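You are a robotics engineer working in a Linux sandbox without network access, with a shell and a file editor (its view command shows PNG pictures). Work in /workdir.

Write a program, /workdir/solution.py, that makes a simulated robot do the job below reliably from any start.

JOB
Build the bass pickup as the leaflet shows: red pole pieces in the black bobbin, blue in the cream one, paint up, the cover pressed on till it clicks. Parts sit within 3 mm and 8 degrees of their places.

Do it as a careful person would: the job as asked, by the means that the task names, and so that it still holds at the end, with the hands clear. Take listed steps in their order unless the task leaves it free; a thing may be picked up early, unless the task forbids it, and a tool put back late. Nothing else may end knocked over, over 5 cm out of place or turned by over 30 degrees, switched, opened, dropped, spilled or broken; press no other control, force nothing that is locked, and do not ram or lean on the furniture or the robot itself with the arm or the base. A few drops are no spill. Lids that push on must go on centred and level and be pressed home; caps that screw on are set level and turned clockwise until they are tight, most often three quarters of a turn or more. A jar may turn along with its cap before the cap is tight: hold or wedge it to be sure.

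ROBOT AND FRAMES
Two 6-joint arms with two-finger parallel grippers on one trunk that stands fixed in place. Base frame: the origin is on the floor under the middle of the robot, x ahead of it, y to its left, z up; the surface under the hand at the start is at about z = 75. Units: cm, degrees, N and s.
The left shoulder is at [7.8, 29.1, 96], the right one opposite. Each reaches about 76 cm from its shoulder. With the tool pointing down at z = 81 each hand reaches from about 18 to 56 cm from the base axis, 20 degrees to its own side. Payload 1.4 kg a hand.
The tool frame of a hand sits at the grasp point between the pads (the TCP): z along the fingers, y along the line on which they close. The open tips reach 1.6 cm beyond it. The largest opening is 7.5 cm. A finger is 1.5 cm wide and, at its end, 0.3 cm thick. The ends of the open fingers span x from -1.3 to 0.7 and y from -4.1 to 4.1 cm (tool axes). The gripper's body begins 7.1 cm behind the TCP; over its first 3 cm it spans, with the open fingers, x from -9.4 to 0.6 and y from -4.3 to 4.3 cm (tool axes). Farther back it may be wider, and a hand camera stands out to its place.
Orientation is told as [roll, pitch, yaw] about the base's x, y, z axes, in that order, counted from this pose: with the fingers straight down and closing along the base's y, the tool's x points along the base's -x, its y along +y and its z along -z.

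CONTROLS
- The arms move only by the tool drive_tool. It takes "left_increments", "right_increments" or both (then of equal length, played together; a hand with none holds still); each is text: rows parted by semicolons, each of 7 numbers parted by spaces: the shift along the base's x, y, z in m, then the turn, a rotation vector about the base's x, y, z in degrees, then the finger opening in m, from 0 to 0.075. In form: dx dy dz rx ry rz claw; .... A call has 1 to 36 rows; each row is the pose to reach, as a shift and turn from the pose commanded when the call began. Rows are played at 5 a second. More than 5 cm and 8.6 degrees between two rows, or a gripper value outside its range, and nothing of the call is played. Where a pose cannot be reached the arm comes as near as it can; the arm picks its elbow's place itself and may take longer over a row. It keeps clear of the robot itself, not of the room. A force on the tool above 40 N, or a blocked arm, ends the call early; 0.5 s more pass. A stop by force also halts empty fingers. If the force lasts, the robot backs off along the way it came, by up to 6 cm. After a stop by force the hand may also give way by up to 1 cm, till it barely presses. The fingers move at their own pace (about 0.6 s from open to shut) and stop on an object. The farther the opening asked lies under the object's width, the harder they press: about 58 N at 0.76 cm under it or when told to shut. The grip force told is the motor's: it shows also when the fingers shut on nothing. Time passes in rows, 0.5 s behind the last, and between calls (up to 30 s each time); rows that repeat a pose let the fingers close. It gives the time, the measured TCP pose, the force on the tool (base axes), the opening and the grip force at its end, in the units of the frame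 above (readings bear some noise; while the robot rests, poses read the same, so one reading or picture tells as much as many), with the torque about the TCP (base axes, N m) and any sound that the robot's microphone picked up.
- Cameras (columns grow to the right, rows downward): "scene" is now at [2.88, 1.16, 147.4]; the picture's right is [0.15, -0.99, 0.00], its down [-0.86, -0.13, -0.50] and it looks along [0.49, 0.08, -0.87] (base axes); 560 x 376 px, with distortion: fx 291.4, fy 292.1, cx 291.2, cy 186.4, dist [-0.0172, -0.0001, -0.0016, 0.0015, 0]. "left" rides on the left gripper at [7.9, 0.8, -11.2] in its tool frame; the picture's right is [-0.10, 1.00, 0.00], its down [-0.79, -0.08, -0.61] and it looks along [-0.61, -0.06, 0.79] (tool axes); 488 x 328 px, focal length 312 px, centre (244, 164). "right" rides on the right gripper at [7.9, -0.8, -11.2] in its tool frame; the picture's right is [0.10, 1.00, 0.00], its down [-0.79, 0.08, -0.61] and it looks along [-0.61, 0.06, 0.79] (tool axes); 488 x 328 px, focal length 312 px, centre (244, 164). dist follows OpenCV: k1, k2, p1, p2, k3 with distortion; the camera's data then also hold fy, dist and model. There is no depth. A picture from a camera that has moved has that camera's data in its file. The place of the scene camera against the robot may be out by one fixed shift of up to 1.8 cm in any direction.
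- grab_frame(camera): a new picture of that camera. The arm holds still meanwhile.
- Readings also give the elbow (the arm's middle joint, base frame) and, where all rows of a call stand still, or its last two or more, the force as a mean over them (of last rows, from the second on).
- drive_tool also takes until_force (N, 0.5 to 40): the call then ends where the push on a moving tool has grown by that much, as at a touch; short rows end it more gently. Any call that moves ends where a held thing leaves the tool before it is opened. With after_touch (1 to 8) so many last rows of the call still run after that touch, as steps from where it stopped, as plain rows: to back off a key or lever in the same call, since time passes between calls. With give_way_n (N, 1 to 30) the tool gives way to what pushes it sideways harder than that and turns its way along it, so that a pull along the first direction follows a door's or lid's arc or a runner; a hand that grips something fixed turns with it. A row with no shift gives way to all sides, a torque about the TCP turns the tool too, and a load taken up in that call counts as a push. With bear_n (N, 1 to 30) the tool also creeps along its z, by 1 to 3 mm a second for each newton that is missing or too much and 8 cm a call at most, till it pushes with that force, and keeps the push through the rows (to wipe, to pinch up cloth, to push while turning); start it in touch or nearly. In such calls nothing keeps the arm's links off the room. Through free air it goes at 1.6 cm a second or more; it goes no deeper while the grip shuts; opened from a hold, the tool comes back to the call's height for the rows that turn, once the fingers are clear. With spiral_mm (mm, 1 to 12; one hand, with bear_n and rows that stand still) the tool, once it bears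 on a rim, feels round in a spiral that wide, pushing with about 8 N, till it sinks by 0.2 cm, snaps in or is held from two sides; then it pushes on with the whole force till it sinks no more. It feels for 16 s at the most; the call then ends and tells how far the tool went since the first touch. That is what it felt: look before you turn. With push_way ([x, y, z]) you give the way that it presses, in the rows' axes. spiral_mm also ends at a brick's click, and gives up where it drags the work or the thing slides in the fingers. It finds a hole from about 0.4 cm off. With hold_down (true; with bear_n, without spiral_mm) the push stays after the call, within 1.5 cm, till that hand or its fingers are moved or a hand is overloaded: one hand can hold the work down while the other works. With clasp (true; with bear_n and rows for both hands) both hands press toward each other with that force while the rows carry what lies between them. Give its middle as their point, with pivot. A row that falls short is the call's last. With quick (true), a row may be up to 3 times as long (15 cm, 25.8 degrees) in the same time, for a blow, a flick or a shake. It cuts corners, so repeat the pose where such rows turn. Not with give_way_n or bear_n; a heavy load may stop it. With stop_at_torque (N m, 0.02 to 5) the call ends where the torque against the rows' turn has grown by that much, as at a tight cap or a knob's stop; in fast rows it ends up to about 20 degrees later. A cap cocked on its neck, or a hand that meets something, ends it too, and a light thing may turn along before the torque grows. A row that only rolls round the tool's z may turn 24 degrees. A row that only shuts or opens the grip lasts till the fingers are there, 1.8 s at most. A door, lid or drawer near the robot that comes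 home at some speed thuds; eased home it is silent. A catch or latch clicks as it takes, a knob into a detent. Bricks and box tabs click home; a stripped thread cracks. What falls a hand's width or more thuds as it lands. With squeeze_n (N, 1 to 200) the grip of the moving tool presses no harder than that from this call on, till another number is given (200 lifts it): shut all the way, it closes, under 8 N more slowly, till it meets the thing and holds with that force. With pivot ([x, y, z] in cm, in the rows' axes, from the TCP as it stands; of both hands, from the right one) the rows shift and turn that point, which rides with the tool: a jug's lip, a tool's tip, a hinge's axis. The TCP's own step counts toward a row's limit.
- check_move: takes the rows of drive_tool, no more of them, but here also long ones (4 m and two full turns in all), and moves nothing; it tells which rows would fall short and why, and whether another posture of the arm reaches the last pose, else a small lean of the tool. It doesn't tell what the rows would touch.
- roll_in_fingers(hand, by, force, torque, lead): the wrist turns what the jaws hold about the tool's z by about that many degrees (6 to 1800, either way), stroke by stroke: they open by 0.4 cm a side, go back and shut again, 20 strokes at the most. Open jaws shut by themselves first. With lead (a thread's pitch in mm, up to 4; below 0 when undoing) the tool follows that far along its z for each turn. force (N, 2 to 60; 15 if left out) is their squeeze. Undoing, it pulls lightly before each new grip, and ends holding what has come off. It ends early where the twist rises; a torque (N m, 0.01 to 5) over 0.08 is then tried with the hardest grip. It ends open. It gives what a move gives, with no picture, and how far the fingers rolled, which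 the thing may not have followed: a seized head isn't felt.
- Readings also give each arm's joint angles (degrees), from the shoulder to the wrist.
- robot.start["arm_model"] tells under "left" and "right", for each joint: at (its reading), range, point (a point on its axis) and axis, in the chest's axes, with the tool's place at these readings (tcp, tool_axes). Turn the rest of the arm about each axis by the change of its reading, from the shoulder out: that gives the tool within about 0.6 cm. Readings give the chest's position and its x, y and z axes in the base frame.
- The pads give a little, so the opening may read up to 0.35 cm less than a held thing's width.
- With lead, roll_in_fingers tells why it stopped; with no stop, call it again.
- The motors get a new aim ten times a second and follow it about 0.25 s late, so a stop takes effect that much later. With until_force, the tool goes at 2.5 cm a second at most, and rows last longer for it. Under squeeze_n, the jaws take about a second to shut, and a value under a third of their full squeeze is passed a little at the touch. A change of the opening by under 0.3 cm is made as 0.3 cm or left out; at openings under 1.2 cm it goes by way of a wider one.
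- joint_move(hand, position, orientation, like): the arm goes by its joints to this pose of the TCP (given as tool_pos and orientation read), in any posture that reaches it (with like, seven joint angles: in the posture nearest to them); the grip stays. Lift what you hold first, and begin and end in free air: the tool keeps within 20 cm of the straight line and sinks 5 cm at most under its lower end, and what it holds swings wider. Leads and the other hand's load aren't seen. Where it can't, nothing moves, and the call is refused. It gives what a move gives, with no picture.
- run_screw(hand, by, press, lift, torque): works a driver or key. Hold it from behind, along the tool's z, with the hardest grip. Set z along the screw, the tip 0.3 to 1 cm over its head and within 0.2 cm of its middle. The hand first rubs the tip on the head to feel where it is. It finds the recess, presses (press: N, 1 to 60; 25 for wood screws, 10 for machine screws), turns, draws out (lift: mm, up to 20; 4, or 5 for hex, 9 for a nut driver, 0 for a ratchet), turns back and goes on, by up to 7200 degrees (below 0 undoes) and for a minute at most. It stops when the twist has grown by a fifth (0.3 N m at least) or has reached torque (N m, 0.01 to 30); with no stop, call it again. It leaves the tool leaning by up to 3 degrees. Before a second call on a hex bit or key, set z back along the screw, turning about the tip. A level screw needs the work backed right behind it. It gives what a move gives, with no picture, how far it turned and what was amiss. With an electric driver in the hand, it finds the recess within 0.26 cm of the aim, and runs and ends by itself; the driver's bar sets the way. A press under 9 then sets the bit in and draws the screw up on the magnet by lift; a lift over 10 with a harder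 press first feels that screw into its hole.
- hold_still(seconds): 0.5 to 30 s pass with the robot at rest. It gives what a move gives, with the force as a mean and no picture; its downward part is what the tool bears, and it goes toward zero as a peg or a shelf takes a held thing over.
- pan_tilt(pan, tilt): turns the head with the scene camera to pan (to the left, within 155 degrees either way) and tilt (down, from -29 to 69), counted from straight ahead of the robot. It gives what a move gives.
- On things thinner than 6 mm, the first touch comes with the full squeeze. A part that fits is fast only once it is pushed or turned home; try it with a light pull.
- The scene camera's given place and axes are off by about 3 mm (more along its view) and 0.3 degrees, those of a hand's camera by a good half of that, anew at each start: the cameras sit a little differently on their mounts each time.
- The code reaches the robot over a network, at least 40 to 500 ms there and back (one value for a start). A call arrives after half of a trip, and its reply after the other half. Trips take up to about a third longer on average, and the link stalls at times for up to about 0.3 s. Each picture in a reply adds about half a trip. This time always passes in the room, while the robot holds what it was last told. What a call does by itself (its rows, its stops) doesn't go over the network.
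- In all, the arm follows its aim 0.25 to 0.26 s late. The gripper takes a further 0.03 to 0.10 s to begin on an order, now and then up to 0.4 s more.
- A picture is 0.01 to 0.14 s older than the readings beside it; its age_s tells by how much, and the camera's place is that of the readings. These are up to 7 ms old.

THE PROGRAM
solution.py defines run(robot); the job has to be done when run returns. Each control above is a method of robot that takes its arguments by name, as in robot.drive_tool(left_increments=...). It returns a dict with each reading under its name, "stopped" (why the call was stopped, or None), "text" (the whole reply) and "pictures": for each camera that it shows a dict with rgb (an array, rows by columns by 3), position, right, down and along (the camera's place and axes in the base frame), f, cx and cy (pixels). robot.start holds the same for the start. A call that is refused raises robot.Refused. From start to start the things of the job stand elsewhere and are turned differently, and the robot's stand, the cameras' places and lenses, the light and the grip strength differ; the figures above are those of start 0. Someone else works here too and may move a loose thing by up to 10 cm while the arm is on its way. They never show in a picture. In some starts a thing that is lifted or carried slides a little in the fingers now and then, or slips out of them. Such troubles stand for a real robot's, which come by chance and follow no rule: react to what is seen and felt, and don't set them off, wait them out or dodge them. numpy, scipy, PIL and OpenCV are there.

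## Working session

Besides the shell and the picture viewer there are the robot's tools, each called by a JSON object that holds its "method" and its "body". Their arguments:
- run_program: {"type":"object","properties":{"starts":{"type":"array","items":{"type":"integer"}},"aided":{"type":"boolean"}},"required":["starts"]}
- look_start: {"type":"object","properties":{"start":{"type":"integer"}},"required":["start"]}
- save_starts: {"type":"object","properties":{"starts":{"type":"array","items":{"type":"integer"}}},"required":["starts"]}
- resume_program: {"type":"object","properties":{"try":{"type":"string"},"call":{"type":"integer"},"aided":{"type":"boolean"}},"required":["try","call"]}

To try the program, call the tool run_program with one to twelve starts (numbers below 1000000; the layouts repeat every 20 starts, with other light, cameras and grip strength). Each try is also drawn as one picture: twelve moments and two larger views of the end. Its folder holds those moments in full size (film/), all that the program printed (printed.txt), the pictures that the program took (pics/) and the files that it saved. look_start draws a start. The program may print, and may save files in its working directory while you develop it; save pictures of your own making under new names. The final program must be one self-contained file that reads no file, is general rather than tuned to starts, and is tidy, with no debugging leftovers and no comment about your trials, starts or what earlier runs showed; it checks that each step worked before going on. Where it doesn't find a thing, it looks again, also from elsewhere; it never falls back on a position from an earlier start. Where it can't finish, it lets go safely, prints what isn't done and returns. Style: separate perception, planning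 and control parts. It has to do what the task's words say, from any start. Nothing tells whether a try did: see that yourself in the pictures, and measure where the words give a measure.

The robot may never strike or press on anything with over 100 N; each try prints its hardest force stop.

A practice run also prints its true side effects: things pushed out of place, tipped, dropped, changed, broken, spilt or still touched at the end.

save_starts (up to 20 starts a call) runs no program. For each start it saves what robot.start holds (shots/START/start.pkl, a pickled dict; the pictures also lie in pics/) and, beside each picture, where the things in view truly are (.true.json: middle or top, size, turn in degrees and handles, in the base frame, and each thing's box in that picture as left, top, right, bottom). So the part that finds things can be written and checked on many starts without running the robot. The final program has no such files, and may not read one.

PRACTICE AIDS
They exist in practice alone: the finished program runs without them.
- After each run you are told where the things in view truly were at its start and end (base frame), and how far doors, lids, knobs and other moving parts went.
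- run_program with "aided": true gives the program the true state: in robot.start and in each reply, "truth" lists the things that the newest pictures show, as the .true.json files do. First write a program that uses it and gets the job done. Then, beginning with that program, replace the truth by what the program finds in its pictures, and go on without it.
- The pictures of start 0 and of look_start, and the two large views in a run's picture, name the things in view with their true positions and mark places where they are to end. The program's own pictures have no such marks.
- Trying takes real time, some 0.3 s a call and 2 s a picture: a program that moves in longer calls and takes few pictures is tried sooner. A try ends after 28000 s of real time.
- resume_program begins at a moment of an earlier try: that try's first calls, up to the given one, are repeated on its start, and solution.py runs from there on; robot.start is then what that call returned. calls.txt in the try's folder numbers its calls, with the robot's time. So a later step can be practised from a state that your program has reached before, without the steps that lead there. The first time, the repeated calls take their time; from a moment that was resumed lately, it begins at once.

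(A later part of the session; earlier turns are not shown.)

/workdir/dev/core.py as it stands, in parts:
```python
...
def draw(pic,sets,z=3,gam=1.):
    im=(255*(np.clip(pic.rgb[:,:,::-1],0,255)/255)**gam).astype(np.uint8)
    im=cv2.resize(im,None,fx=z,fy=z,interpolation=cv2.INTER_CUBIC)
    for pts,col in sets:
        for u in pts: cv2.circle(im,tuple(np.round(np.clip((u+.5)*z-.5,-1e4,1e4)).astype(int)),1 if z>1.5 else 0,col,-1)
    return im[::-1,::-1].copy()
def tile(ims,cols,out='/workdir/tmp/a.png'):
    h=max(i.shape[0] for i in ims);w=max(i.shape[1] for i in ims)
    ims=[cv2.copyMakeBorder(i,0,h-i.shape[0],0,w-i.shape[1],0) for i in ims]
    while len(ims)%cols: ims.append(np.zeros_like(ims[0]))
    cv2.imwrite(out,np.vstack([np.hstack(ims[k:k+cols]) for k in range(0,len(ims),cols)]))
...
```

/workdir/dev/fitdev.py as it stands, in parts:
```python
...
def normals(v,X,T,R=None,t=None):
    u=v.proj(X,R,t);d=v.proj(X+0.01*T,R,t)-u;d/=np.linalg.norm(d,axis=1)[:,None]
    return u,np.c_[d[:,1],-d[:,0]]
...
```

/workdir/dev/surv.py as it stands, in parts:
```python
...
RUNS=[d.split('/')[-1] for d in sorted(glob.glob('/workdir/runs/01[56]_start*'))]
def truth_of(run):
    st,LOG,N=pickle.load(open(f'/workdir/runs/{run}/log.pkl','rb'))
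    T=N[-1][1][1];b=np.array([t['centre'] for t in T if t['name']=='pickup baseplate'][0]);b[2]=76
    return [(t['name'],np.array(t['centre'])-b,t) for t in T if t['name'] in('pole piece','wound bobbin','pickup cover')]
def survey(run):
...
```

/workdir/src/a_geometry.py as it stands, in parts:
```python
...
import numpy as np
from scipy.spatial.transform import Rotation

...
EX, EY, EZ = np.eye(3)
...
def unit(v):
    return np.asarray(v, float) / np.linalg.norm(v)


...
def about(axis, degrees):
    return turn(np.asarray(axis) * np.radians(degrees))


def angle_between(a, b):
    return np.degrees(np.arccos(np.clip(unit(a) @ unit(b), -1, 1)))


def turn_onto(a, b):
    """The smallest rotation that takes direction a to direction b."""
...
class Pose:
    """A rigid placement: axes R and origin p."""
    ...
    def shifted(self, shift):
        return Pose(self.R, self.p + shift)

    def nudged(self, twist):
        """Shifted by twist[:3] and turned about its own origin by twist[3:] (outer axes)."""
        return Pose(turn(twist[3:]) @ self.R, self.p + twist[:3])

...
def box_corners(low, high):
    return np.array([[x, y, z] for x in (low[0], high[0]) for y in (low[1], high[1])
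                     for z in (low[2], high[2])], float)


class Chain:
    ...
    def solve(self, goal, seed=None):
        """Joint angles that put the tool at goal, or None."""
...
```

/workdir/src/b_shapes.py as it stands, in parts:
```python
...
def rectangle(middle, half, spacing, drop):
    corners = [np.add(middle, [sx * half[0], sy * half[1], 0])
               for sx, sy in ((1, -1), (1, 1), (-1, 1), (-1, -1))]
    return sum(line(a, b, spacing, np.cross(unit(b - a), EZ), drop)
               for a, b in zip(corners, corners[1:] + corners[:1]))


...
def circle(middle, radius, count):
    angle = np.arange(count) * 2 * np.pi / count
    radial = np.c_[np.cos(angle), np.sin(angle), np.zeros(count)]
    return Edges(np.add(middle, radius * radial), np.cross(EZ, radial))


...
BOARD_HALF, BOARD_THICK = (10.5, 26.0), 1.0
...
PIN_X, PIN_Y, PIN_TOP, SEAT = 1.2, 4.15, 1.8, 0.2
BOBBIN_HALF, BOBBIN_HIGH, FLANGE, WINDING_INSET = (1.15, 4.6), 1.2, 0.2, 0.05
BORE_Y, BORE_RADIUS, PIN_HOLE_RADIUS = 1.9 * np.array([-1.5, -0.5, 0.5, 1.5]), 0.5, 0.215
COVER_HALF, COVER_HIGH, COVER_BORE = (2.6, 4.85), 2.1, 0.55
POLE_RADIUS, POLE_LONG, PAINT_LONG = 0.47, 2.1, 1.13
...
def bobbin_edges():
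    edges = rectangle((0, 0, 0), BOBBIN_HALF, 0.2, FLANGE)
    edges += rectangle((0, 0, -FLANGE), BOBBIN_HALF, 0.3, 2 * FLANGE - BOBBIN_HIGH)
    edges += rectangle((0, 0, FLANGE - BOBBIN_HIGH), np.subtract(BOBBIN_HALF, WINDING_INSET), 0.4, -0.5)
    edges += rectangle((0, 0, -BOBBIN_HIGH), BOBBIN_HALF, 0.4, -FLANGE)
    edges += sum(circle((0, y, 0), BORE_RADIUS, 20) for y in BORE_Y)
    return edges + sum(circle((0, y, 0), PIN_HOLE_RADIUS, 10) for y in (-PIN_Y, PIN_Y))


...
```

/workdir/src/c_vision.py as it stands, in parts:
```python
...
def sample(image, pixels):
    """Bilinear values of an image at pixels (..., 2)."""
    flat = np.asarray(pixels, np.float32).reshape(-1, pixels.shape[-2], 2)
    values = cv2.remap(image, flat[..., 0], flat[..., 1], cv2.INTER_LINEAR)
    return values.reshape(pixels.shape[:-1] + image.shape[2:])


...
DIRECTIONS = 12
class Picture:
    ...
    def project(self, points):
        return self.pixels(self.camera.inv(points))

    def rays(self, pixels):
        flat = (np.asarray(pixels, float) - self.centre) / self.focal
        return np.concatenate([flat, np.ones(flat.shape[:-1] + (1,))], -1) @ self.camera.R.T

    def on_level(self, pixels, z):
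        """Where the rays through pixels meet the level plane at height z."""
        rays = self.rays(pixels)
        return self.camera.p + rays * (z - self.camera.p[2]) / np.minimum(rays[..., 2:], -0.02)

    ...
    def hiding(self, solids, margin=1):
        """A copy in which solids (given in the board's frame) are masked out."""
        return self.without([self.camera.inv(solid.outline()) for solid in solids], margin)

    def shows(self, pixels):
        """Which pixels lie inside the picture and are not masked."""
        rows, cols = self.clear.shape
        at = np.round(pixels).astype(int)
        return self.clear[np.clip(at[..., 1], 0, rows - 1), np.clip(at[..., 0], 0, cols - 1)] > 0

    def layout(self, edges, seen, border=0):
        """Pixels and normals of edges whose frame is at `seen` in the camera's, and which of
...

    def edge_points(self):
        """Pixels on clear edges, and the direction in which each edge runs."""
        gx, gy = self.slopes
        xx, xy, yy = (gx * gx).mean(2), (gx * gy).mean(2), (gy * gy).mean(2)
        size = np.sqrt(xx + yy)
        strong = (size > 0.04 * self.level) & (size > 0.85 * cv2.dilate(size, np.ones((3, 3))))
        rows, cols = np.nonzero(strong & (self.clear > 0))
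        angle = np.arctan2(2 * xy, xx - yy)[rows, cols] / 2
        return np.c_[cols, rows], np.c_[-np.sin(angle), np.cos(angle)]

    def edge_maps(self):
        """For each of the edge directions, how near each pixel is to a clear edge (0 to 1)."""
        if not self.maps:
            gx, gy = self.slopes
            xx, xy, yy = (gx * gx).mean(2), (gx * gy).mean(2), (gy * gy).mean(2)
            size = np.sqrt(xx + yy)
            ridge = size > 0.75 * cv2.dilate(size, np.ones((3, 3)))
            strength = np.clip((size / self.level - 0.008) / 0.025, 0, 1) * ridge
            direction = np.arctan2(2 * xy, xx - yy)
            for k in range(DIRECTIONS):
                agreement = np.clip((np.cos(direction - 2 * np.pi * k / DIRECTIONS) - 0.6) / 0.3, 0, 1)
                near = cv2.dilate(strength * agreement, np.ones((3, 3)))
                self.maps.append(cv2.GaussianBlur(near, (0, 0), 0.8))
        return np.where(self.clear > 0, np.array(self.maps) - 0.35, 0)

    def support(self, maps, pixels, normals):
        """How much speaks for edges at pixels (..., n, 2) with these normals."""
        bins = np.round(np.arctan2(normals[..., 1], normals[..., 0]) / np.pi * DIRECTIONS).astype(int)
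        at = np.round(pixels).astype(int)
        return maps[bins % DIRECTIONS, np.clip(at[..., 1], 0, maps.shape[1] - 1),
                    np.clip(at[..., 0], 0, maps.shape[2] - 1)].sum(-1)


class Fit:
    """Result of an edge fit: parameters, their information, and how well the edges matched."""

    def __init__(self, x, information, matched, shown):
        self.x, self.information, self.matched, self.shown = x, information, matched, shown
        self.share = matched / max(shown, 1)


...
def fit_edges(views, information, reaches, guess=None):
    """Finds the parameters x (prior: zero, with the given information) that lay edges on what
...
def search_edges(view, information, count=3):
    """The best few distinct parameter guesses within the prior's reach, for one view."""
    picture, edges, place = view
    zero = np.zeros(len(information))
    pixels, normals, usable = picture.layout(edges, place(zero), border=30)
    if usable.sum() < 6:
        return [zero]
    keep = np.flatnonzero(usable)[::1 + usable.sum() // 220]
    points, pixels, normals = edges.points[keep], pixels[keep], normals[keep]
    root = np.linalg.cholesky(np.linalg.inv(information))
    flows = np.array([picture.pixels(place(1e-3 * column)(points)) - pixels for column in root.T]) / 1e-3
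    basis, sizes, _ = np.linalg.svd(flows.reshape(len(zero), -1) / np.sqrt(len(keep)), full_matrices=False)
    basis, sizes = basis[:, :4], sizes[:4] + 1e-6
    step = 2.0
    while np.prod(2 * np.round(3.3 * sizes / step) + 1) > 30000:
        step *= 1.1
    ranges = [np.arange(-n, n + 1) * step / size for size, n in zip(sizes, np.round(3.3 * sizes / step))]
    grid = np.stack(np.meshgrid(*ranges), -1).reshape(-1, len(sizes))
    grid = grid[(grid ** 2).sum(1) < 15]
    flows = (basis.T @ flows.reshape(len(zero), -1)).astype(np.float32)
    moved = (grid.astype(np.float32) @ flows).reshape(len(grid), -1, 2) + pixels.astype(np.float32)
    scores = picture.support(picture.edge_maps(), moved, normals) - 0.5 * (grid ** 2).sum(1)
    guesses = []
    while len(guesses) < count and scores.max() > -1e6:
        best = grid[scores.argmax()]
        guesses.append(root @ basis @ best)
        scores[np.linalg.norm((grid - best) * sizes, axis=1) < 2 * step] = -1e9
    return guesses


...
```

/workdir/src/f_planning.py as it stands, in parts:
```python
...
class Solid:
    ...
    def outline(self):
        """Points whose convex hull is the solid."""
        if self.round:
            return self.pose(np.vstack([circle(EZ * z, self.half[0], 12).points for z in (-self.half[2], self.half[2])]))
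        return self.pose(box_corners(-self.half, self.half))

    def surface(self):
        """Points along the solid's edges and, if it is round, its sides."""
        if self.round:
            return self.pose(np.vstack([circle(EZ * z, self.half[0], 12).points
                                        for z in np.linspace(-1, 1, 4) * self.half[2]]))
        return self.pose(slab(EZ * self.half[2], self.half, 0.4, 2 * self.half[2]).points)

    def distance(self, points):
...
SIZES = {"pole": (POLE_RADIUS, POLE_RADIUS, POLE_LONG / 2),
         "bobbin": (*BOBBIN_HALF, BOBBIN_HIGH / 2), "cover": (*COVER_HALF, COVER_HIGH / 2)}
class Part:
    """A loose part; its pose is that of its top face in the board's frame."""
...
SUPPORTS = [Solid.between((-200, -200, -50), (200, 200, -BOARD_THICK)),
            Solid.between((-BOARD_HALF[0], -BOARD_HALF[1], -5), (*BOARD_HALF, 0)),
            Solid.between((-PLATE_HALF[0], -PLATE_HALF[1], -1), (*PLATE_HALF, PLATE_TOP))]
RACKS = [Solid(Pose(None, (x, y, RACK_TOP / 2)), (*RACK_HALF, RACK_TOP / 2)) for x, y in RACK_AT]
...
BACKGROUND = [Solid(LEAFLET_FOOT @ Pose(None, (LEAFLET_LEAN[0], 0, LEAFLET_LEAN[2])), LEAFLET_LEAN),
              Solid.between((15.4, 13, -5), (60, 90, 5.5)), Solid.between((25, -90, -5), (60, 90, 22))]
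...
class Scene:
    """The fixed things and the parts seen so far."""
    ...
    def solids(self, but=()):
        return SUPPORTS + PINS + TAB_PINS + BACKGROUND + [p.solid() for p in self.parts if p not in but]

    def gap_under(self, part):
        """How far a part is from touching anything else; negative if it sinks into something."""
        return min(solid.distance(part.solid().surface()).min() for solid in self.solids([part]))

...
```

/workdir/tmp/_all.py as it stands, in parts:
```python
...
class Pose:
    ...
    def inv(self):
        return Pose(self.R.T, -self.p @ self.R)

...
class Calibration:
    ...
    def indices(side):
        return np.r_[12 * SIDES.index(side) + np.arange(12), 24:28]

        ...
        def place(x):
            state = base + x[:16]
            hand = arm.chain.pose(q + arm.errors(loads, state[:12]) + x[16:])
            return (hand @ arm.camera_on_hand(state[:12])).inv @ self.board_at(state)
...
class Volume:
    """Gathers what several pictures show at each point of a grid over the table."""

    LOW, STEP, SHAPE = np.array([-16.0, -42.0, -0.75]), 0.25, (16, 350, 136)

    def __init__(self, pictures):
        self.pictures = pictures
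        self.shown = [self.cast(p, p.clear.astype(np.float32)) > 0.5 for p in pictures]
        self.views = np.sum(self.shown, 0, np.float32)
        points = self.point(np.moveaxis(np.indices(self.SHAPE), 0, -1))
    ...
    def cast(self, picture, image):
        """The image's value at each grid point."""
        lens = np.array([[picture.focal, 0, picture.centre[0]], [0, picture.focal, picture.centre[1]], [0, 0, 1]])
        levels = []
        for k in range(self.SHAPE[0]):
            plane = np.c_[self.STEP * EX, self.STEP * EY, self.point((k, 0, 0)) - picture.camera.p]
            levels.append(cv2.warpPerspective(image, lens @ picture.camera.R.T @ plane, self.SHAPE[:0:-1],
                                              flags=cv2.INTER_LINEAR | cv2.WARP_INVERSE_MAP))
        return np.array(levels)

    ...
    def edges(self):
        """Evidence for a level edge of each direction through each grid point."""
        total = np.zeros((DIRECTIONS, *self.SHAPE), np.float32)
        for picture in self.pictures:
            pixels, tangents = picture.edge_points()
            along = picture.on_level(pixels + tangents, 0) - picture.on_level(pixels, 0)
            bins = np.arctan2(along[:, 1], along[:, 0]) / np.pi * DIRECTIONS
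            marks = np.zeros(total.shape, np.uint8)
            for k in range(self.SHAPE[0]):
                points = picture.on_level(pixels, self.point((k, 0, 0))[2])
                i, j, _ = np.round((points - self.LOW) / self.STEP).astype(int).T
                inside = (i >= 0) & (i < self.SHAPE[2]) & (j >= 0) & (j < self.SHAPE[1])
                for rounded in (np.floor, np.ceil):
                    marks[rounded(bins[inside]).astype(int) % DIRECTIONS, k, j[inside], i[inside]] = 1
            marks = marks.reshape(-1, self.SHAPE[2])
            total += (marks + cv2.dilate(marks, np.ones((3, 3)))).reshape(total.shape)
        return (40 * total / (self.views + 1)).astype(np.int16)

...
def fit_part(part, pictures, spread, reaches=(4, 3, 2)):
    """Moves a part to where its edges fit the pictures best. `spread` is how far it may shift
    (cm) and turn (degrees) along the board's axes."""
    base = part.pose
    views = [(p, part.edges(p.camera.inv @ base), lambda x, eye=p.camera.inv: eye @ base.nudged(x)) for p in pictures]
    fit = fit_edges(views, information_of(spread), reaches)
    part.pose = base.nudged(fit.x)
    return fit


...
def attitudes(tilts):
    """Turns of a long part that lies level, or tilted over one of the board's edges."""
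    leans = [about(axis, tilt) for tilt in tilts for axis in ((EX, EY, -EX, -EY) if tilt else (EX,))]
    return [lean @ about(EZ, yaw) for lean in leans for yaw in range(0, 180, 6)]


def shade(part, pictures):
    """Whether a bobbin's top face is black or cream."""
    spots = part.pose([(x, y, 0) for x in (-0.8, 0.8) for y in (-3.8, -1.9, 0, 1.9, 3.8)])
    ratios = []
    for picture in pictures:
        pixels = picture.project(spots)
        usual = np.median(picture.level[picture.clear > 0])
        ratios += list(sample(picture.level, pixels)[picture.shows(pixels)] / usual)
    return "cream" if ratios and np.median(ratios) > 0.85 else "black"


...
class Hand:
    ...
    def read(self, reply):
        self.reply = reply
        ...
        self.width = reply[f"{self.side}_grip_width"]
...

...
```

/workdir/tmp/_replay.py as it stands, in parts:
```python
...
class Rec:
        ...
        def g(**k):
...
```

View /workdir/tmp/a.png

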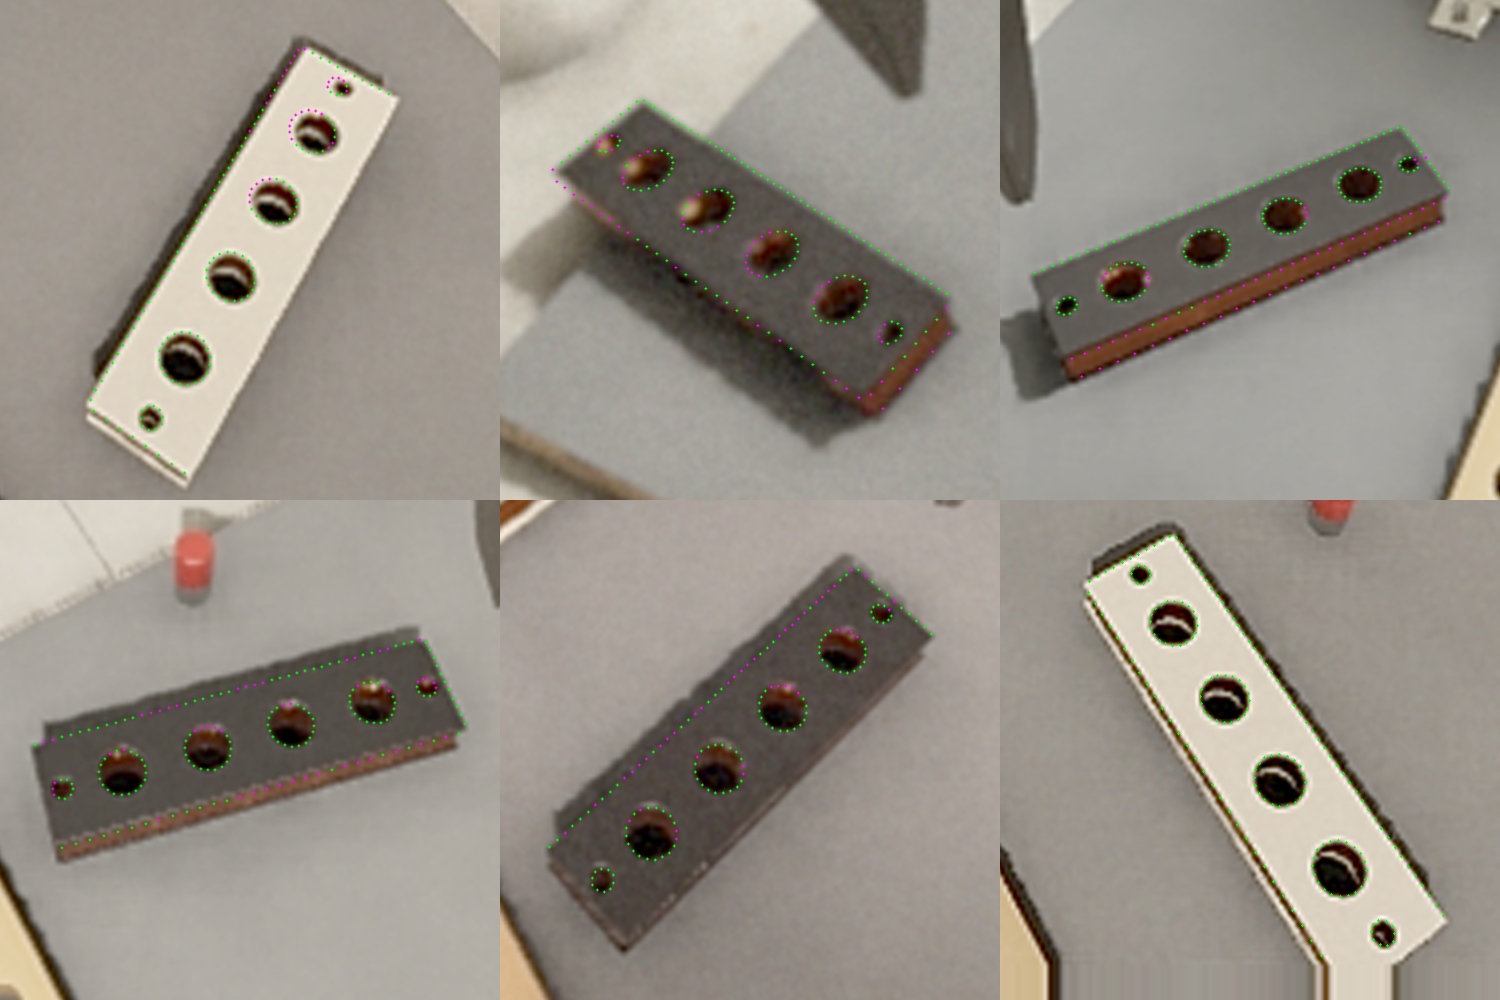

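```bash
cd /workdir && python3 - <<'E'
s=open('/workdir/src/b_shapes.py').read()
s=s.replace("BOBBIN_HALF, BOBBIN_HIGH, FLANGE, WINDING_INSET = (1.15, 4.6), 1.2, 0.2, 0.05","BOBBIN_HALF, BOBBIN_HIGH, FLANGE = (1.15, 4.6), 1.2, 0.17")
s=s.replace('''    edges += rectangle((0, 0, FLANGE - BOBBIN_HIGH), np.subtract(BOBBIN_HALF, WINDING_INSET), 0.4, -0.5)
    edges += rectangle((0, 0, -BOBBIN_HIGH), BOBBIN_HALF, 0.4, -FLANGE)
''','''    edges += rectangle((0, 0, FLANGE - BOBBIN_HIGH), BOBBIN_HALF, 0.4, -FLANGE)
    edges += rectangle((0, 0, -BOBBIN_HIGH), BOBBIN_HALF, 0.4, -BOBBIN_HIGH)
''')
open('/workdir/src/b_shapes.py','w').write(s)
s=open('/workdir/src/a_geometry.py').read()
s=s.replace("from scipy.spatial","from scipy import ndimage, optimize\nfrom scipy.spatial")
open('/workdir/src/a_geometry.py','w').write(s)
s=open('/workdir/src/f_planning.py').read()
s=s.replace('''    def gap_under(self, part):''','''    def heights(self, points, but=()):
        """The height of what lies under points."""
        heights = np.full(len(points), -BOARD_THICK)
        for solid in SUPPORTS + [p.solid() for p in self.parts if p not in but and p.kind != "pole" and p.tilt < 3]:
            top = solid.pose.p[2] + solid.half[2]
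            under = solid.distance(np.c_[points[:, :2], np.full(len(points), top - 0.01)]) < 0
            heights[under] = np.maximum(heights[under], top)
        return heights

    def resting(self, part):
        """The pose in which a bobbin or cover would come to rest from where it is."""
        foot = rectangle((0, 0, -2 * part.half[2]), part.half[:2] - 0.06, 0.12, 0).points
        pose, middle = part.pose, part.middle
        for _ in range(3):
            points = pose(foot)
            plane = optimize.linprog([1, 0, 0], -np.c_[np.ones(len(foot)), points[:, :2] - middle[:2]],
                                     -self.heights(points, [part]), bounds=[(-2, 9), (-1.3, 1.3), (-1.3, 1.3)]).x
            up = unit([-plane[1], -plane[2], 1])
            top = np.r_[middle[:2], plane[0] + part.half[2] / up[2]] + part.half[2] * up
            pose = Pose(turn_onto(pose.R[:, 2], up) @ pose.R, top)
        return pose

    def gap_under(self, part):''')
s=s.replace("return min(solid.distance(part.solid().surface()).min() for solid in self.solids([part]))",
"""points = part.solid().surface()
        return min(solid.distance(points).min() for solid in self.solids([part]) if solid not in BACKGROUND)""")
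open('/workdir/src/f_planning.py','w').write(s)
E
cat > src/g_finding.py <<'E'
# ======================================================================================
# Perception: finding the parts
# ======================================================================================

class Volume:
    """Gathers what several pictures show at each point of a grid over the table."""

    LOW, STEP, SHAPE = np.array([-16.0, -42.0, -0.75]), 0.25, (17, 350, 134)

    def __init__(self):
        points = self.point(np.moveaxis(np.indices(self.SHAPE), 0, -1))
        self.open = np.all([solid.distance(points) > -0.7 for solid in BACKGROUND], 0)

    def point(self, index):
        return self.LOW + self.STEP * np.asarray(index)[..., ::-1]

    def cast(self, picture, image):
        """The image's value at each grid point."""
        lens = np.array([[picture.focal, 0, picture.centre[0]], [0, picture.focal, picture.centre[1]], [0, 0, 1]])
        planes = [np.c_[self.STEP * EX, self.STEP * EY, self.point((k, 0, 0)) - picture.camera.p]
                  for k in range(self.SHAPE[0])]
        return np.array([cv2.warpPerspective(image.astype(np.float32), lens @ picture.camera.R.T @ plane,
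                                             self.SHAPE[:0:-1], flags=cv2.INTER_LINEAR | cv2.WARP_INVERSE_MAP)
                         for plane in planes])

    def views(self, pictures):
        return sum(self.cast(p, p.clear) for p in pictures)

    def paint(self, pictures, colour):
        """The share of the pictures that show paint around each grid point."""
        share = sum(self.cast(p, p.paint(colour)) for p in pictures) / (self.views(pictures) + 0.5)
        return ndimage.uniform_filter(share, 3) * self.open

    def edges(self, pictures):
        """Evidence for a level edge of each direction through each grid point."""
        total = np.zeros((DIRECTIONS, *self.SHAPE), np.uint8)
        for picture in pictures:
            pixels, tangents = picture.edge_points()
            along = picture.on_level(pixels + tangents, 0) - picture.on_level(pixels, 0)
            bins = np.arctan2(along[:, 1], along[:, 0]) / np.pi * DIRECTIONS
            marks = np.zeros_like(total)
            for k in range(self.SHAPE[0]):
                points = picture.on_level(pixels, self.point((k, 0, 0))[2])
                i, j, _ = np.round((points - self.LOW) / self.STEP).astype(int).T
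                inside = (i >= 0) & (i < self.SHAPE[2]) & (j >= 0) & (j < self.SHAPE[1])
                for rounded in (np.floor, np.ceil):
                    marks[rounded(bins[inside]).astype(int) % DIRECTIONS, k, j[inside], i[inside]] = 1
            total += marks + cv2.dilate(marks.reshape(-1, self.SHAPE[2]), np.ones((3, 3))).reshape(total.shape)
        return (total * (40 * self.open / (self.views(pictures) + 1))).astype(np.int16)

    def best_poses(self, evidence, edges, attitudes, count):
        """The poses, from among attitudes at given heights, in which the edges have most evidence."""
        pad = np.array([12, 24, 24])
        evidence = np.pad(evidence, [(0, 0)] + [(n, n) for n in pad])
        best, which = np.zeros(self.SHAPE[1:], np.int16), np.zeros(self.SHAPE[1:], int)
        for number, attitude in enumerate(attitudes):
            tangents = edges.tangents @ attitude.R.T
            bins = np.round(np.arctan2(tangents[:, 1], tangents[:, 0]) / np.pi * DIRECTIONS).astype(int)
            cells = np.round((attitude(edges.points) - self.LOW * EZ) / self.STEP).astype(int)[:, ::-1] + pad
            score = np.zeros_like(best)
            for direction, (k, j, i) in zip(bins % DIRECTIONS, cells):
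                score += evidence[direction, k, j:j + best.shape[0], i:i + best.shape[1]]
            which[score > best] = number
            np.maximum(best, score, out=best)
        for _ in range(count):
            j, i = np.unravel_index(best.argmax(), best.shape)
            yield attitudes[which[j, i]].shifted(self.point((0, j, i)) * [1, 1, 0])
            best[max(0, j - 4):j + 5, max(0, i - 4):i + 5] = 0


def information_of(spread):
    """Information of a pose that may shift (cm) and turn (degrees) by about `spread`."""
    return np.diag((np.r_[spread[:3], np.radians(spread[3:])] + 1e-4) ** -2)


def views_of(part, pictures, edges=None):
    base = part.pose
    return [(p, edges or part.edges(p.camera.inv @ base), lambda x, eye=p.camera.inv: eye @ base.nudged(x))
            for p in pictures]


def fit_part(part, pictures, spread, reaches=(4, 3, 2), edges=None):
    """Moves a part to where its edges fit the pictures best."""
    fit = fit_edges(views_of(part, pictures, edges), information_of(spread), reaches)
    part.pose = part.pose.nudged(fit.x)
    return fit


def showing(pictures, point):
    return [p for p in pictures if p.shows(p.project(point + box_corners((-1, -1, 0), (1, 1, 0)))).any()]


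TOP_FACES = {"bobbin": rectangle((0, 0, 0), BOBBIN_HALF, 1.2, 0)
             + sum(circle((0, y, 0), BORE_RADIUS, 8) for y in BORE_Y),
             "cover": rectangle((0, 0, 0), COVER_HALF, 0.9, 0)
             + sum(circle((x, y, 0), COVER_BORE, 6) for x in (-PIN_X, PIN_X) for y in BORE_Y)}


def block_attitudes(kind):
    """How a bobbin or cover may lie: level, or tilted over an edge, with the height of its top."""
    corners = Part(kind, "", Pose()).solid().outline()
    leans = [np.eye(3)] + [about(axis, tilt) for tilt in (8, 15, 23, 31, 40) for axis in (EX, EY, -EX, -EY)]
    turns = [lean @ about(EZ, yaw) for lean in leans for yaw in range(0, 180, 5)]
    poses = [Pose(R, EZ * (level - (corners @ R[2]).min())) for R in turns for level in (-BOARD_THICK, 0)]
    return [pose for pose in poses if pose.p[2] < 2 * SIZES[kind][2] + 0.7]


def settle(part, pictures, scene):
    """Fits a bobbin or cover in a pose in which it can rest, and notes how well that fits."""
    fit_part(part, pictures, (0.3, 0.3, 0.15, 4, 4, 4), (6, 4, 3))
    free = part.pose
    level = min((-BOARD_THICK, 0), key=lambda z: abs(z + part.half[2] - part.middle[2]))
    flat = Pose(turn_onto(free.R[:, 2], EZ) @ free.R, np.r_[free.p[:2], level + 2 * part.half[2]])
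    results = []
    for pose, loose, worth in ((flat, 0, 1.0), (scene.resting(part), 1, 0.97), (free, 2, 0.85)):
        part.pose = pose
        fit = fit_part(part, pictures, (0.2, 0.2, 0.02 * loose ** 2, 0.5 * loose ** 2, 0.5 * loose ** 2, 3))
        results.append((fit.matched / (fit.shown + 40) * worth - max(0, abs(scene.gap_under(part)) - 0.25), part.pose))
    outline, part.pose = max(results, key=lambda result: result[0])
    holes = part.edges(None)
    holes = holes[(np.abs(holes.points[:, :2]) < part.half[:2] - 0.1).all(1)]
    fits = [fit_part(copy.copy(part), [p], (0.06, 0.06, 0, 0, 0, 0.5), (2, 2), holes) for p in pictures]
    part.sureness = (outline + sum(f.matched for f in fits) / (sum(f.shown for f in fits) + 30)) / 2


def shade(part, pictures):
    """Whether a bobbin's top face is black or cream."""
    spots = part.pose([(x, y, 0) for x in (-0.8, 0.8) for y in (-3.8, -1.9, 0, 1.9, 3.8)])
    ratios = []
    for picture in pictures:
        pixels = picture.project(spots)
        usual = np.median(picture.level[picture.clear > 0])
        ratios += list(sample(picture.level, pixels)[picture.shows(pixels)] / usual)
    part.dbg=np.median(ratios) if ratios else -1
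    return "cream" if ratios and np.median(ratios) > 0.85 else "black"


def find_block(kind, pictures, scene, volume):
    """The likeliest bobbin or cover that the pictures show, apart from those in the scene."""
    pictures = [p.hiding(RACKS + [part.solid() for part in scene.parts]) for p in pictures]
    guesses = []
    for pose in volume.best_poses(volume.edges(pictures), TOP_FACES[kind], block_attitudes(kind), 10):
        guesses.append(Part(kind, "black", pose))
        settle(guesses[-1], showing(pictures, pose.p), scene)
        if guesses[-1].sureness > 0.75:
            break
    part = max(guesses, key=lambda guess: guess.sureness)
    if kind == "bobbin":
        part.colour = shade(part, pictures)
    DBG.append(guesses)
    return part


def paint_middle(point, colour, pictures):
    """The middle of the patch of paint that several pictures show near a point."""
    for _ in range(3):
        normal, right = 0.02 * np.eye(3), 0.02 * point
        for picture in pictures:
            radius = 0.95 * picture.focal / np.linalg.norm(point - picture.camera.p)
            steps = np.arange(-int(radius), int(radius) + 1)
            disc = np.stack(np.meshgrid(steps, steps), -1).reshape(-1, 2)
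            disc = disc[np.hypot(*disc.T) < radius] + picture.project(point)
            weights = sample(picture.paint(colour), disc)
            if picture.shows(disc).mean() > 0.9 and weights.mean() > 0.1:
                ray = unit(picture.rays(weights @ disc / weights.sum()))
                across = np.eye(3) - np.outer(ray, ray)
                normal, right = normal + across, right + across @ picture.camera.p
        point = np.linalg.solve(normal, right)
    return point


def edge_support(part, pictures):
    """How much speaks for a part's edges in the pictures."""
    layouts = [(p, *p.layout(edges, place(np.zeros(6)))) for p, edges, place in views_of(part, pictures)]
    return sum(p.support(p.edge_maps(), pixels[usable], normals[usable]) for p, pixels, normals, usable in layouts)


POLE_AXES = [(EZ, 1.0), (-EZ, 0.8)] + [(about(EZ, yaw) @ about(EY, tilt) @ EZ, 0.9 if tilt == 90 else 0.7)
                                       for tilt in (30, 60, 90, 120) for yaw in range(0, 360, 15)]


def orient_pole(colour, middle, pictures, scene):
    """The pole piece whose paint is at `middle`: standing, upside down, lying or leaning."""
    scored = []
    for axis, worth in POLE_AXES:
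        part = Part("pole", colour, Pose(turn_onto(EZ, axis), middle + axis * PAINT_LONG / 2))
        gap = abs(scene.gap_under(part))
        if gap < 0.6:
            scored.append((edge_support(part, pictures) * worth * (1 - max(0, gap - 0.2)), part))
    if not scored:
        return None
    scored.sort(key=lambda pair: -pair[0]);DBG.append([(round(s),round(p.tilt),round(np.degrees(np.arctan2(*p.pose.R[1::-1,2])))) for s,p in scored if s==scored[0][0] or angle_between(p.pose.R[:,2],scored[0][1].pose.R[:,2])>50][:2])
    part = max(scored, key=lambda pair: pair[0])[1]
    if abs(part.tilt % 90 - 45) > 40:
        foot = part.solid().surface()[:, 2].min()
        levels = scene.heights(part.middle + circle((0, 0, 0), 0.35, 8).points)
        part.pose = part.pose.shifted(EZ * (levels[np.abs(levels - foot).argmin()] - foot))
    fit_part(part, pictures, pole_spread(part, 0.15), (3, 2))
    return part


def pole_spread(part, shift):
    """How a pole piece may differ from its pose and still stand, lie or lean as it does."""
    if abs(part.tilt % 90 - 45) < 40:
        return shift, shift, 0.1, 8, 8, 8
    return shift, shift, 0, 0, 0, 8 * (abs(part.tilt - 90) < 5)


def find_pole(colour, pictures, scene, volume):
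    """The clearest pole piece of a colour that the pictures show apart from those in the scene, or None."""
    pictures = [p.hiding([part.solid() for part in scene.parts if part.colour == colour]) for p in pictures]
    scores = volume.paint(pictures, colour)
    for _ in range(6):
        k, j, i = np.unravel_index(scores.argmax(), scores.shape)
        if scores[k, j, i] < 0.5:
            break
        near = showing(pictures, volume.point((k, j, i)))
        part = orient_pole(colour, paint_middle(volume.point((k, j, i)), colour, near), near, scene)
        if part:
            part.sureness = scores[k, j, i]
            return part
        scores[:, max(0, j - 4):j + 5, max(0, i - 4):i + 5] = 0
    return None

DBG=[]
E
python3 - <<'E'
s=open('/workdir/src/c_vision.py').read()
a=s.index("        if not self.maps:");b=s.index("    def support(")
s=s[:a]+'''        if not self.maps:
            size, direction = self.gradient()
            ridge = size > 0.75 * cv2.dilate(size, np.ones((3, 3)))
            strength = np.clip((size / self.level - 0.008) / 0.025, 0, 1) * ridge
            for k in range(DIRECTIONS):
                agreement = np.clip((np.cos(2 * direction - 2 * np.pi * k / DIRECTIONS) - 0.6) / 0.3, 0, 1)
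                near = cv2.dilate(strength * agreement, np.ones((3, 3)))
                self.maps.append((255 * cv2.GaussianBlur(near, (0, 0), 0.8)).astype(np.uint8))
            self.maps[:] = [np.array(self.maps)]
        return self.maps[0]

'''+s[b:]
a=s.index("    def support(");b=s.index("class Fit")
s=s[:a]+'''    def support(self, pixels, normals):
        """How much speaks for edges at pixels (..., n, 2) with these normals."""
        bins = np.round(np.arctan2(normals[..., 1], normals[..., 0]) / np.pi * DIRECTIONS).astype(int) % DIRECTIONS
        cols, rows = np.moveaxis(np.clip(np.round(pixels), 0, np.array(self.clear.shape[::-1]) - 1).astype(int), -1, 0)
        return ((self.edge_maps()[bins, rows, cols] / np.float32(255) - 0.35) * self.clear[rows, cols]).sum(-1)


'''+s[b:]
a=s.index("    def edge_points(");b=s.index("    def edge_maps(")
s=s[:a]+'''    def gradient(self):
        """Size and direction of the steepest change of colour at each pixel."""
        gx, gy = self.slopes
        xx, xy, yy = (gx * gx).mean(2), (gx * gy).mean(2), (gy * gy).mean(2)
        return np.sqrt(xx + yy), np.arctan2(2 * xy, xx - yy) / 2

    def edge_points(self):
        """Pixels on clear edges, and the direction in which each edge runs."""
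        size, direction = self.gradient()
        strong = (size > 0.04 * self.level) & (size > 0.85 * cv2.dilate(size, np.ones((3, 3))))
        rows, cols = np.nonzero(strong & (self.clear > 0))
        return np.c_[cols, rows], np.c_[-np.sin(direction[rows, cols]), np.cos(direction[rows, cols])]

'''+s[b:]
s=s.replace("picture.support(picture.edge_maps(), moved, normals)","picture.support(moved, normals)")
open('/workdir/src/c_vision.py','w').write(s)
s=open('/workdir/src/g_finding.py').read()
s=s.replace("p.support(p.edge_maps(), pixels","p.support(pixels")
open('/workdir/src/g_finding.py','w').write(s)
E
cat > tmp/s4.py <<'E'
import sys; sys.path.insert(0,'/workdir/dev')
from surv import *
V=Volume()
for r in RUNS:
    P=survey(r);T=truth_of(r);t0=time.time();S=Scene();DBG.clear();o=[]
    def near(part): 
        name={'pole':'pole piece','bobbin':'wound bobbin','cover':'pickup cover'}[part.kind]
        d=[(np.linalg.norm(c-part.middle),t) for n,c,t in T if n==name];d=min(d,key=lambda a:a[0]);return 'X' if d[0]>1 else 'e%d'%(d[0]*10+.5)+(' t%d/%d'%(part.tilt,d[1]['tilt']) if part.tilt>1 or d[1]['tilt'] else '')
    for k in('cover','bobbin','bobbin'):
        p=find_block(k,P,S,V);S.parts.append(p);o.append('%s %s %.2f (%.2f)'%(near(p),p.colour[0]+'%.1f'%p.dbg if k=='bobbin' else '',p.sureness,max([g.sureness for g in DBG[-1] if near(g)=='X']+[0])))
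    t1=time.time();o2=[]
    for col in('red','blue'):
        while 1:
            p=find_pole(col,P,S,V)
            if not p: break
            S.parts.append(p);d=DBG[-1];o2.append(near(p)+(str(d) if p.tilt>1 or (len(d)>1 and d[1][0]>.75*d[0][0]) else '')+('' if p.sureness>.75 else '?%.2f'%p.sureness))
    print(r[9:],'%.0f+%.0fs'%(t1-t0,time.time()-t1),' | '.join(o),'||',' '.join(o2))
E
python3 tmp/s4.py
```

```text
0 3+4s e1  0.90 (0.00) | e0 b0.5 0.79 (0.00) | e1 t7/7 c1.6 0.88 (0.00) || e1 e1 e1 e1 e1 e1 e1 e1
1 3+4s e1  0.91 (0.00) | e0 c1.5 0.94 (0.00) | e1 t7/8 b0.4 0.77 (0.00) || e1 e1 e1 e1 X[(14, 90, -30), (6, 120, -75)]?0.62 e1 e1 t90/90[(105, 90, 180), (55, 90, 0)] e10 t89/90[(48, 90, -90), (30, 120, 0)] e1
2 4+5s e1  0.84 (0.00) | e0 c1.4 0.68 (0.47) | e1 t17/15 b0.4 0.58 (0.47) || e1 e1 e1 e1 X[(6, 120, 60), (1, 120, -135)]?0.63 X[(2, 30, 75), (0, 30, -150)]?0.57 X[(4, 90, -45), (2, 90, -120)]?0.54 e1 e1 e1 e1 t90/90[(56, 90, 180), (29, 90, 0)]
3 3+4s e1  0.89 (0.00) | e1 c1.6 0.91 (0.00) | e1 b0.4 0.67 (0.53) || e1 e1 e1 e0 t90/90[(51, 90, 0), (18, 120, 45)] X[(9, 90, -30), (6, 120, -75)]?0.57 e1 e1 e1 e1
4 4+5s e1  0.83 (0.00) | e1 t7/8 c1.4 0.63 (0.47) | e1 b0.4 0.59 (0.45) || e1 e1 e1 e1 X[(2, 60, 60), (1, 30, -165)]?0.64 X[(5, 120, -60), (2, 90, -120)]?0.64 X[(7, 90, 60), (4, 90, 150)]?0.62 e1 e1 e1 e1
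5 3+5s e1  0.83 (0.00) | e1 b0.4 0.80 (0.00) | e0 c1.6 0.91 (0.00) || e1 e1 e1 e1 X[(4, 120, 45), (4, 90, 150)]?0.63 X[(2, 120, 180), (1, 60, 120)]?0.54 e1 e1 e1 e1
11 4+4s e0 t6/7  0.89 (0.00) | e0 b0.4 0.77 (0.00) | e3 t52/40 c1.2 0.56 (0.54) || e1 e1 e1 e1 X[(6, 120, 45), (3, 90, 150)]?0.60 e1 e1 e1 t89/90[(77, 90, 180), (56, 90, 0)] e1
12 4+4s e1 t6/7  0.82 (0.00) | X b0.5 0.65 (0.65) | e4 t54/27 b0.8 0.73 (0.36) || e1 e1 e1 e1 X[(4, 120, 60), (2, 90, -30)]?0.56 e1 e1 e1 e1
14 4+5s e1 t1/0  0.77 (0.00) | e0 c1.6 0.87 (0.00) | e1 b0.4 0.66 (0.50) || e1 e2 e1 e2 X[(1, 30, -165), (1, 30, 75)]?0.67 X[(8, 90, -45), (3, 90, -120)]?0.66 X[(2, 120, 60), (1, 180, -121)]?0.60 X[(4, 90, 0), (3, 120, -75)]?0.53 e1 t90/90[(53, 90, -105), (20, 60, 90)] e1 e1 t90/90[(70, 90, 180), (27, 90, 0)] e1
17 4+6s e1  0.85 (0.00) | e1 c1.4 0.84 (0.00) | X c1.0 0.68 (0.68) || e1 e1 e1 e1 X[(2, 30, -150), (1, 30, 75)]?0.67 X[(8, 90, -30), (6, 120, -75)]?0.66 X[(5, 90, 180), (2, 120, 60)]?0.57 e1 t90/90[(67, 90, -90), (15, 60, 0)] e1 e1 e1
18 4+5s e1  0.87 (0.00) | e0 t23/23 c1.4 0.80 (0.00) | e0 b0.4 0.73 (0.57) || e1 e1 e1 e1 X[(5, 120, 60), (4, 90, 150)]?0.65 X[(17, 90, -45), (6, 90, 135)]?0.63 e1 e1 e1 e1
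19 4+5s e1  0.90 (0.00) | e1 t7/8 c1.3 0.76 (0.00) | e1 b0.4 0.71 (0.56) || e1 e1 e1 e1 X[(6, 120, 45), (0, 90, -45)]?0.63 X[(18, 90, -45), (7, 90, 135)]?0.55 e1 e0 t90/90[(121, 90, 180), (52, 90, 0)] e1 e1
6 4+4s e1  0.81 (0.00) | e1 c1.3 0.79 (0.00) | e0 b0.4 0.72 (0.60) || e1 e1 e1 e1 X[(18, 90, -45), (6, 90, 135)]?0.67 e6 t119/90[(43, 120, -75), (40, 60, -105)] e1 e1 e1
8 4+5s e1  0.77 (0.00) | e0 c1.4 0.81 (0.00) | e1 b0.4 0.68 (0.63) || e1 e1 e1 e1 X[(4, 120, 60), (2, 90, 150)]?0.60 X[(2, 120, 180), (2, 30, 75)]?0.55 e1 e9 e1 e8 t122/90[(47, 120, -60), (39, 60, 120)]?0.74
9 3+5s e1 t1/0  0.80 (0.00) | e0 b0.4 0.76 (0.00) | e2 t10/10 c1.4 0.70 (0.54) || e1 e2 e2 e3 X[(2, 30, -165), (0, 60, 60)]?0.66 X[(10, 90, -30), (8, 120, -75)]?0.66 X[(4, 90, 180), (3, 120, 60)]?0.60 e1 e0 t89/90[(79, 90, 180), (34, 90, 0)] e1 e1
```

```bash
cd /workdir && cat > tmp/s8.py <<'E'
import sys; sys.path.insert(0,'/workdir/dev')
from surv import *
V=Volume();ims=[]
def show(part,P,size,z,n=2):
    Q=sorted([p for p in P if p.shows(p.project(part.solid().outline())).mean()>.7],key=lambda p:np.linalg.norm(p.camera.p-part.middle))
    for p in (Q+[None]*n)[:n]:
        if p is None: ims.append(np.zeros((200,200,3),np.uint8));continue
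        seen=p.camera.inv@part.pose;u,nn,ok=p.layout(part.edges(seen),seen)
        im=draw(p,[(u[ok][::2],(0,255,0))],z=z,gam=.7)[::-1,::-1].copy()
        im=cv2.getRectSubPix(im,(200,200),tuple((p.project(part.middle)*z).astype(float)))[::-1,::-1].copy()
        cv2.putText(im,r[9:]+' %.2f '%part.sureness+str(np.round(part.middle,1)),(2,12),0,.36,(0,255,255),1);ims.append(im)
for n in (1,6,8,12,17):
    r=[r for r in RUNS if r.endswith('start%d'%n)][0]
    P=survey(r);T=truth_of(r);S=Scene();DBG.clear()
    err=lambda part:min(np.linalg.norm(c-part.middle) for n,c,t in T)
    for k in('cover','bobbin','bobbin'):
        p=find_block(k,P,S,V);S.parts.append(p)
        g=max(DBG[-1],key=lambda g:g.sureness*(err(g)>.3))
        if err(g)>.3 and g.sureness>.55: show(g,P,200,1.6)
    for col in('red','blue'):
        while 1:
            p=find_pole(col,P,S,V)
            if not p: break
            S.parts.append(p)
            if err(p)>.3: show(p,P,200,4)
tile(ims,8)
E
python3 tmp/s8.py
```

```text
(no output)
```

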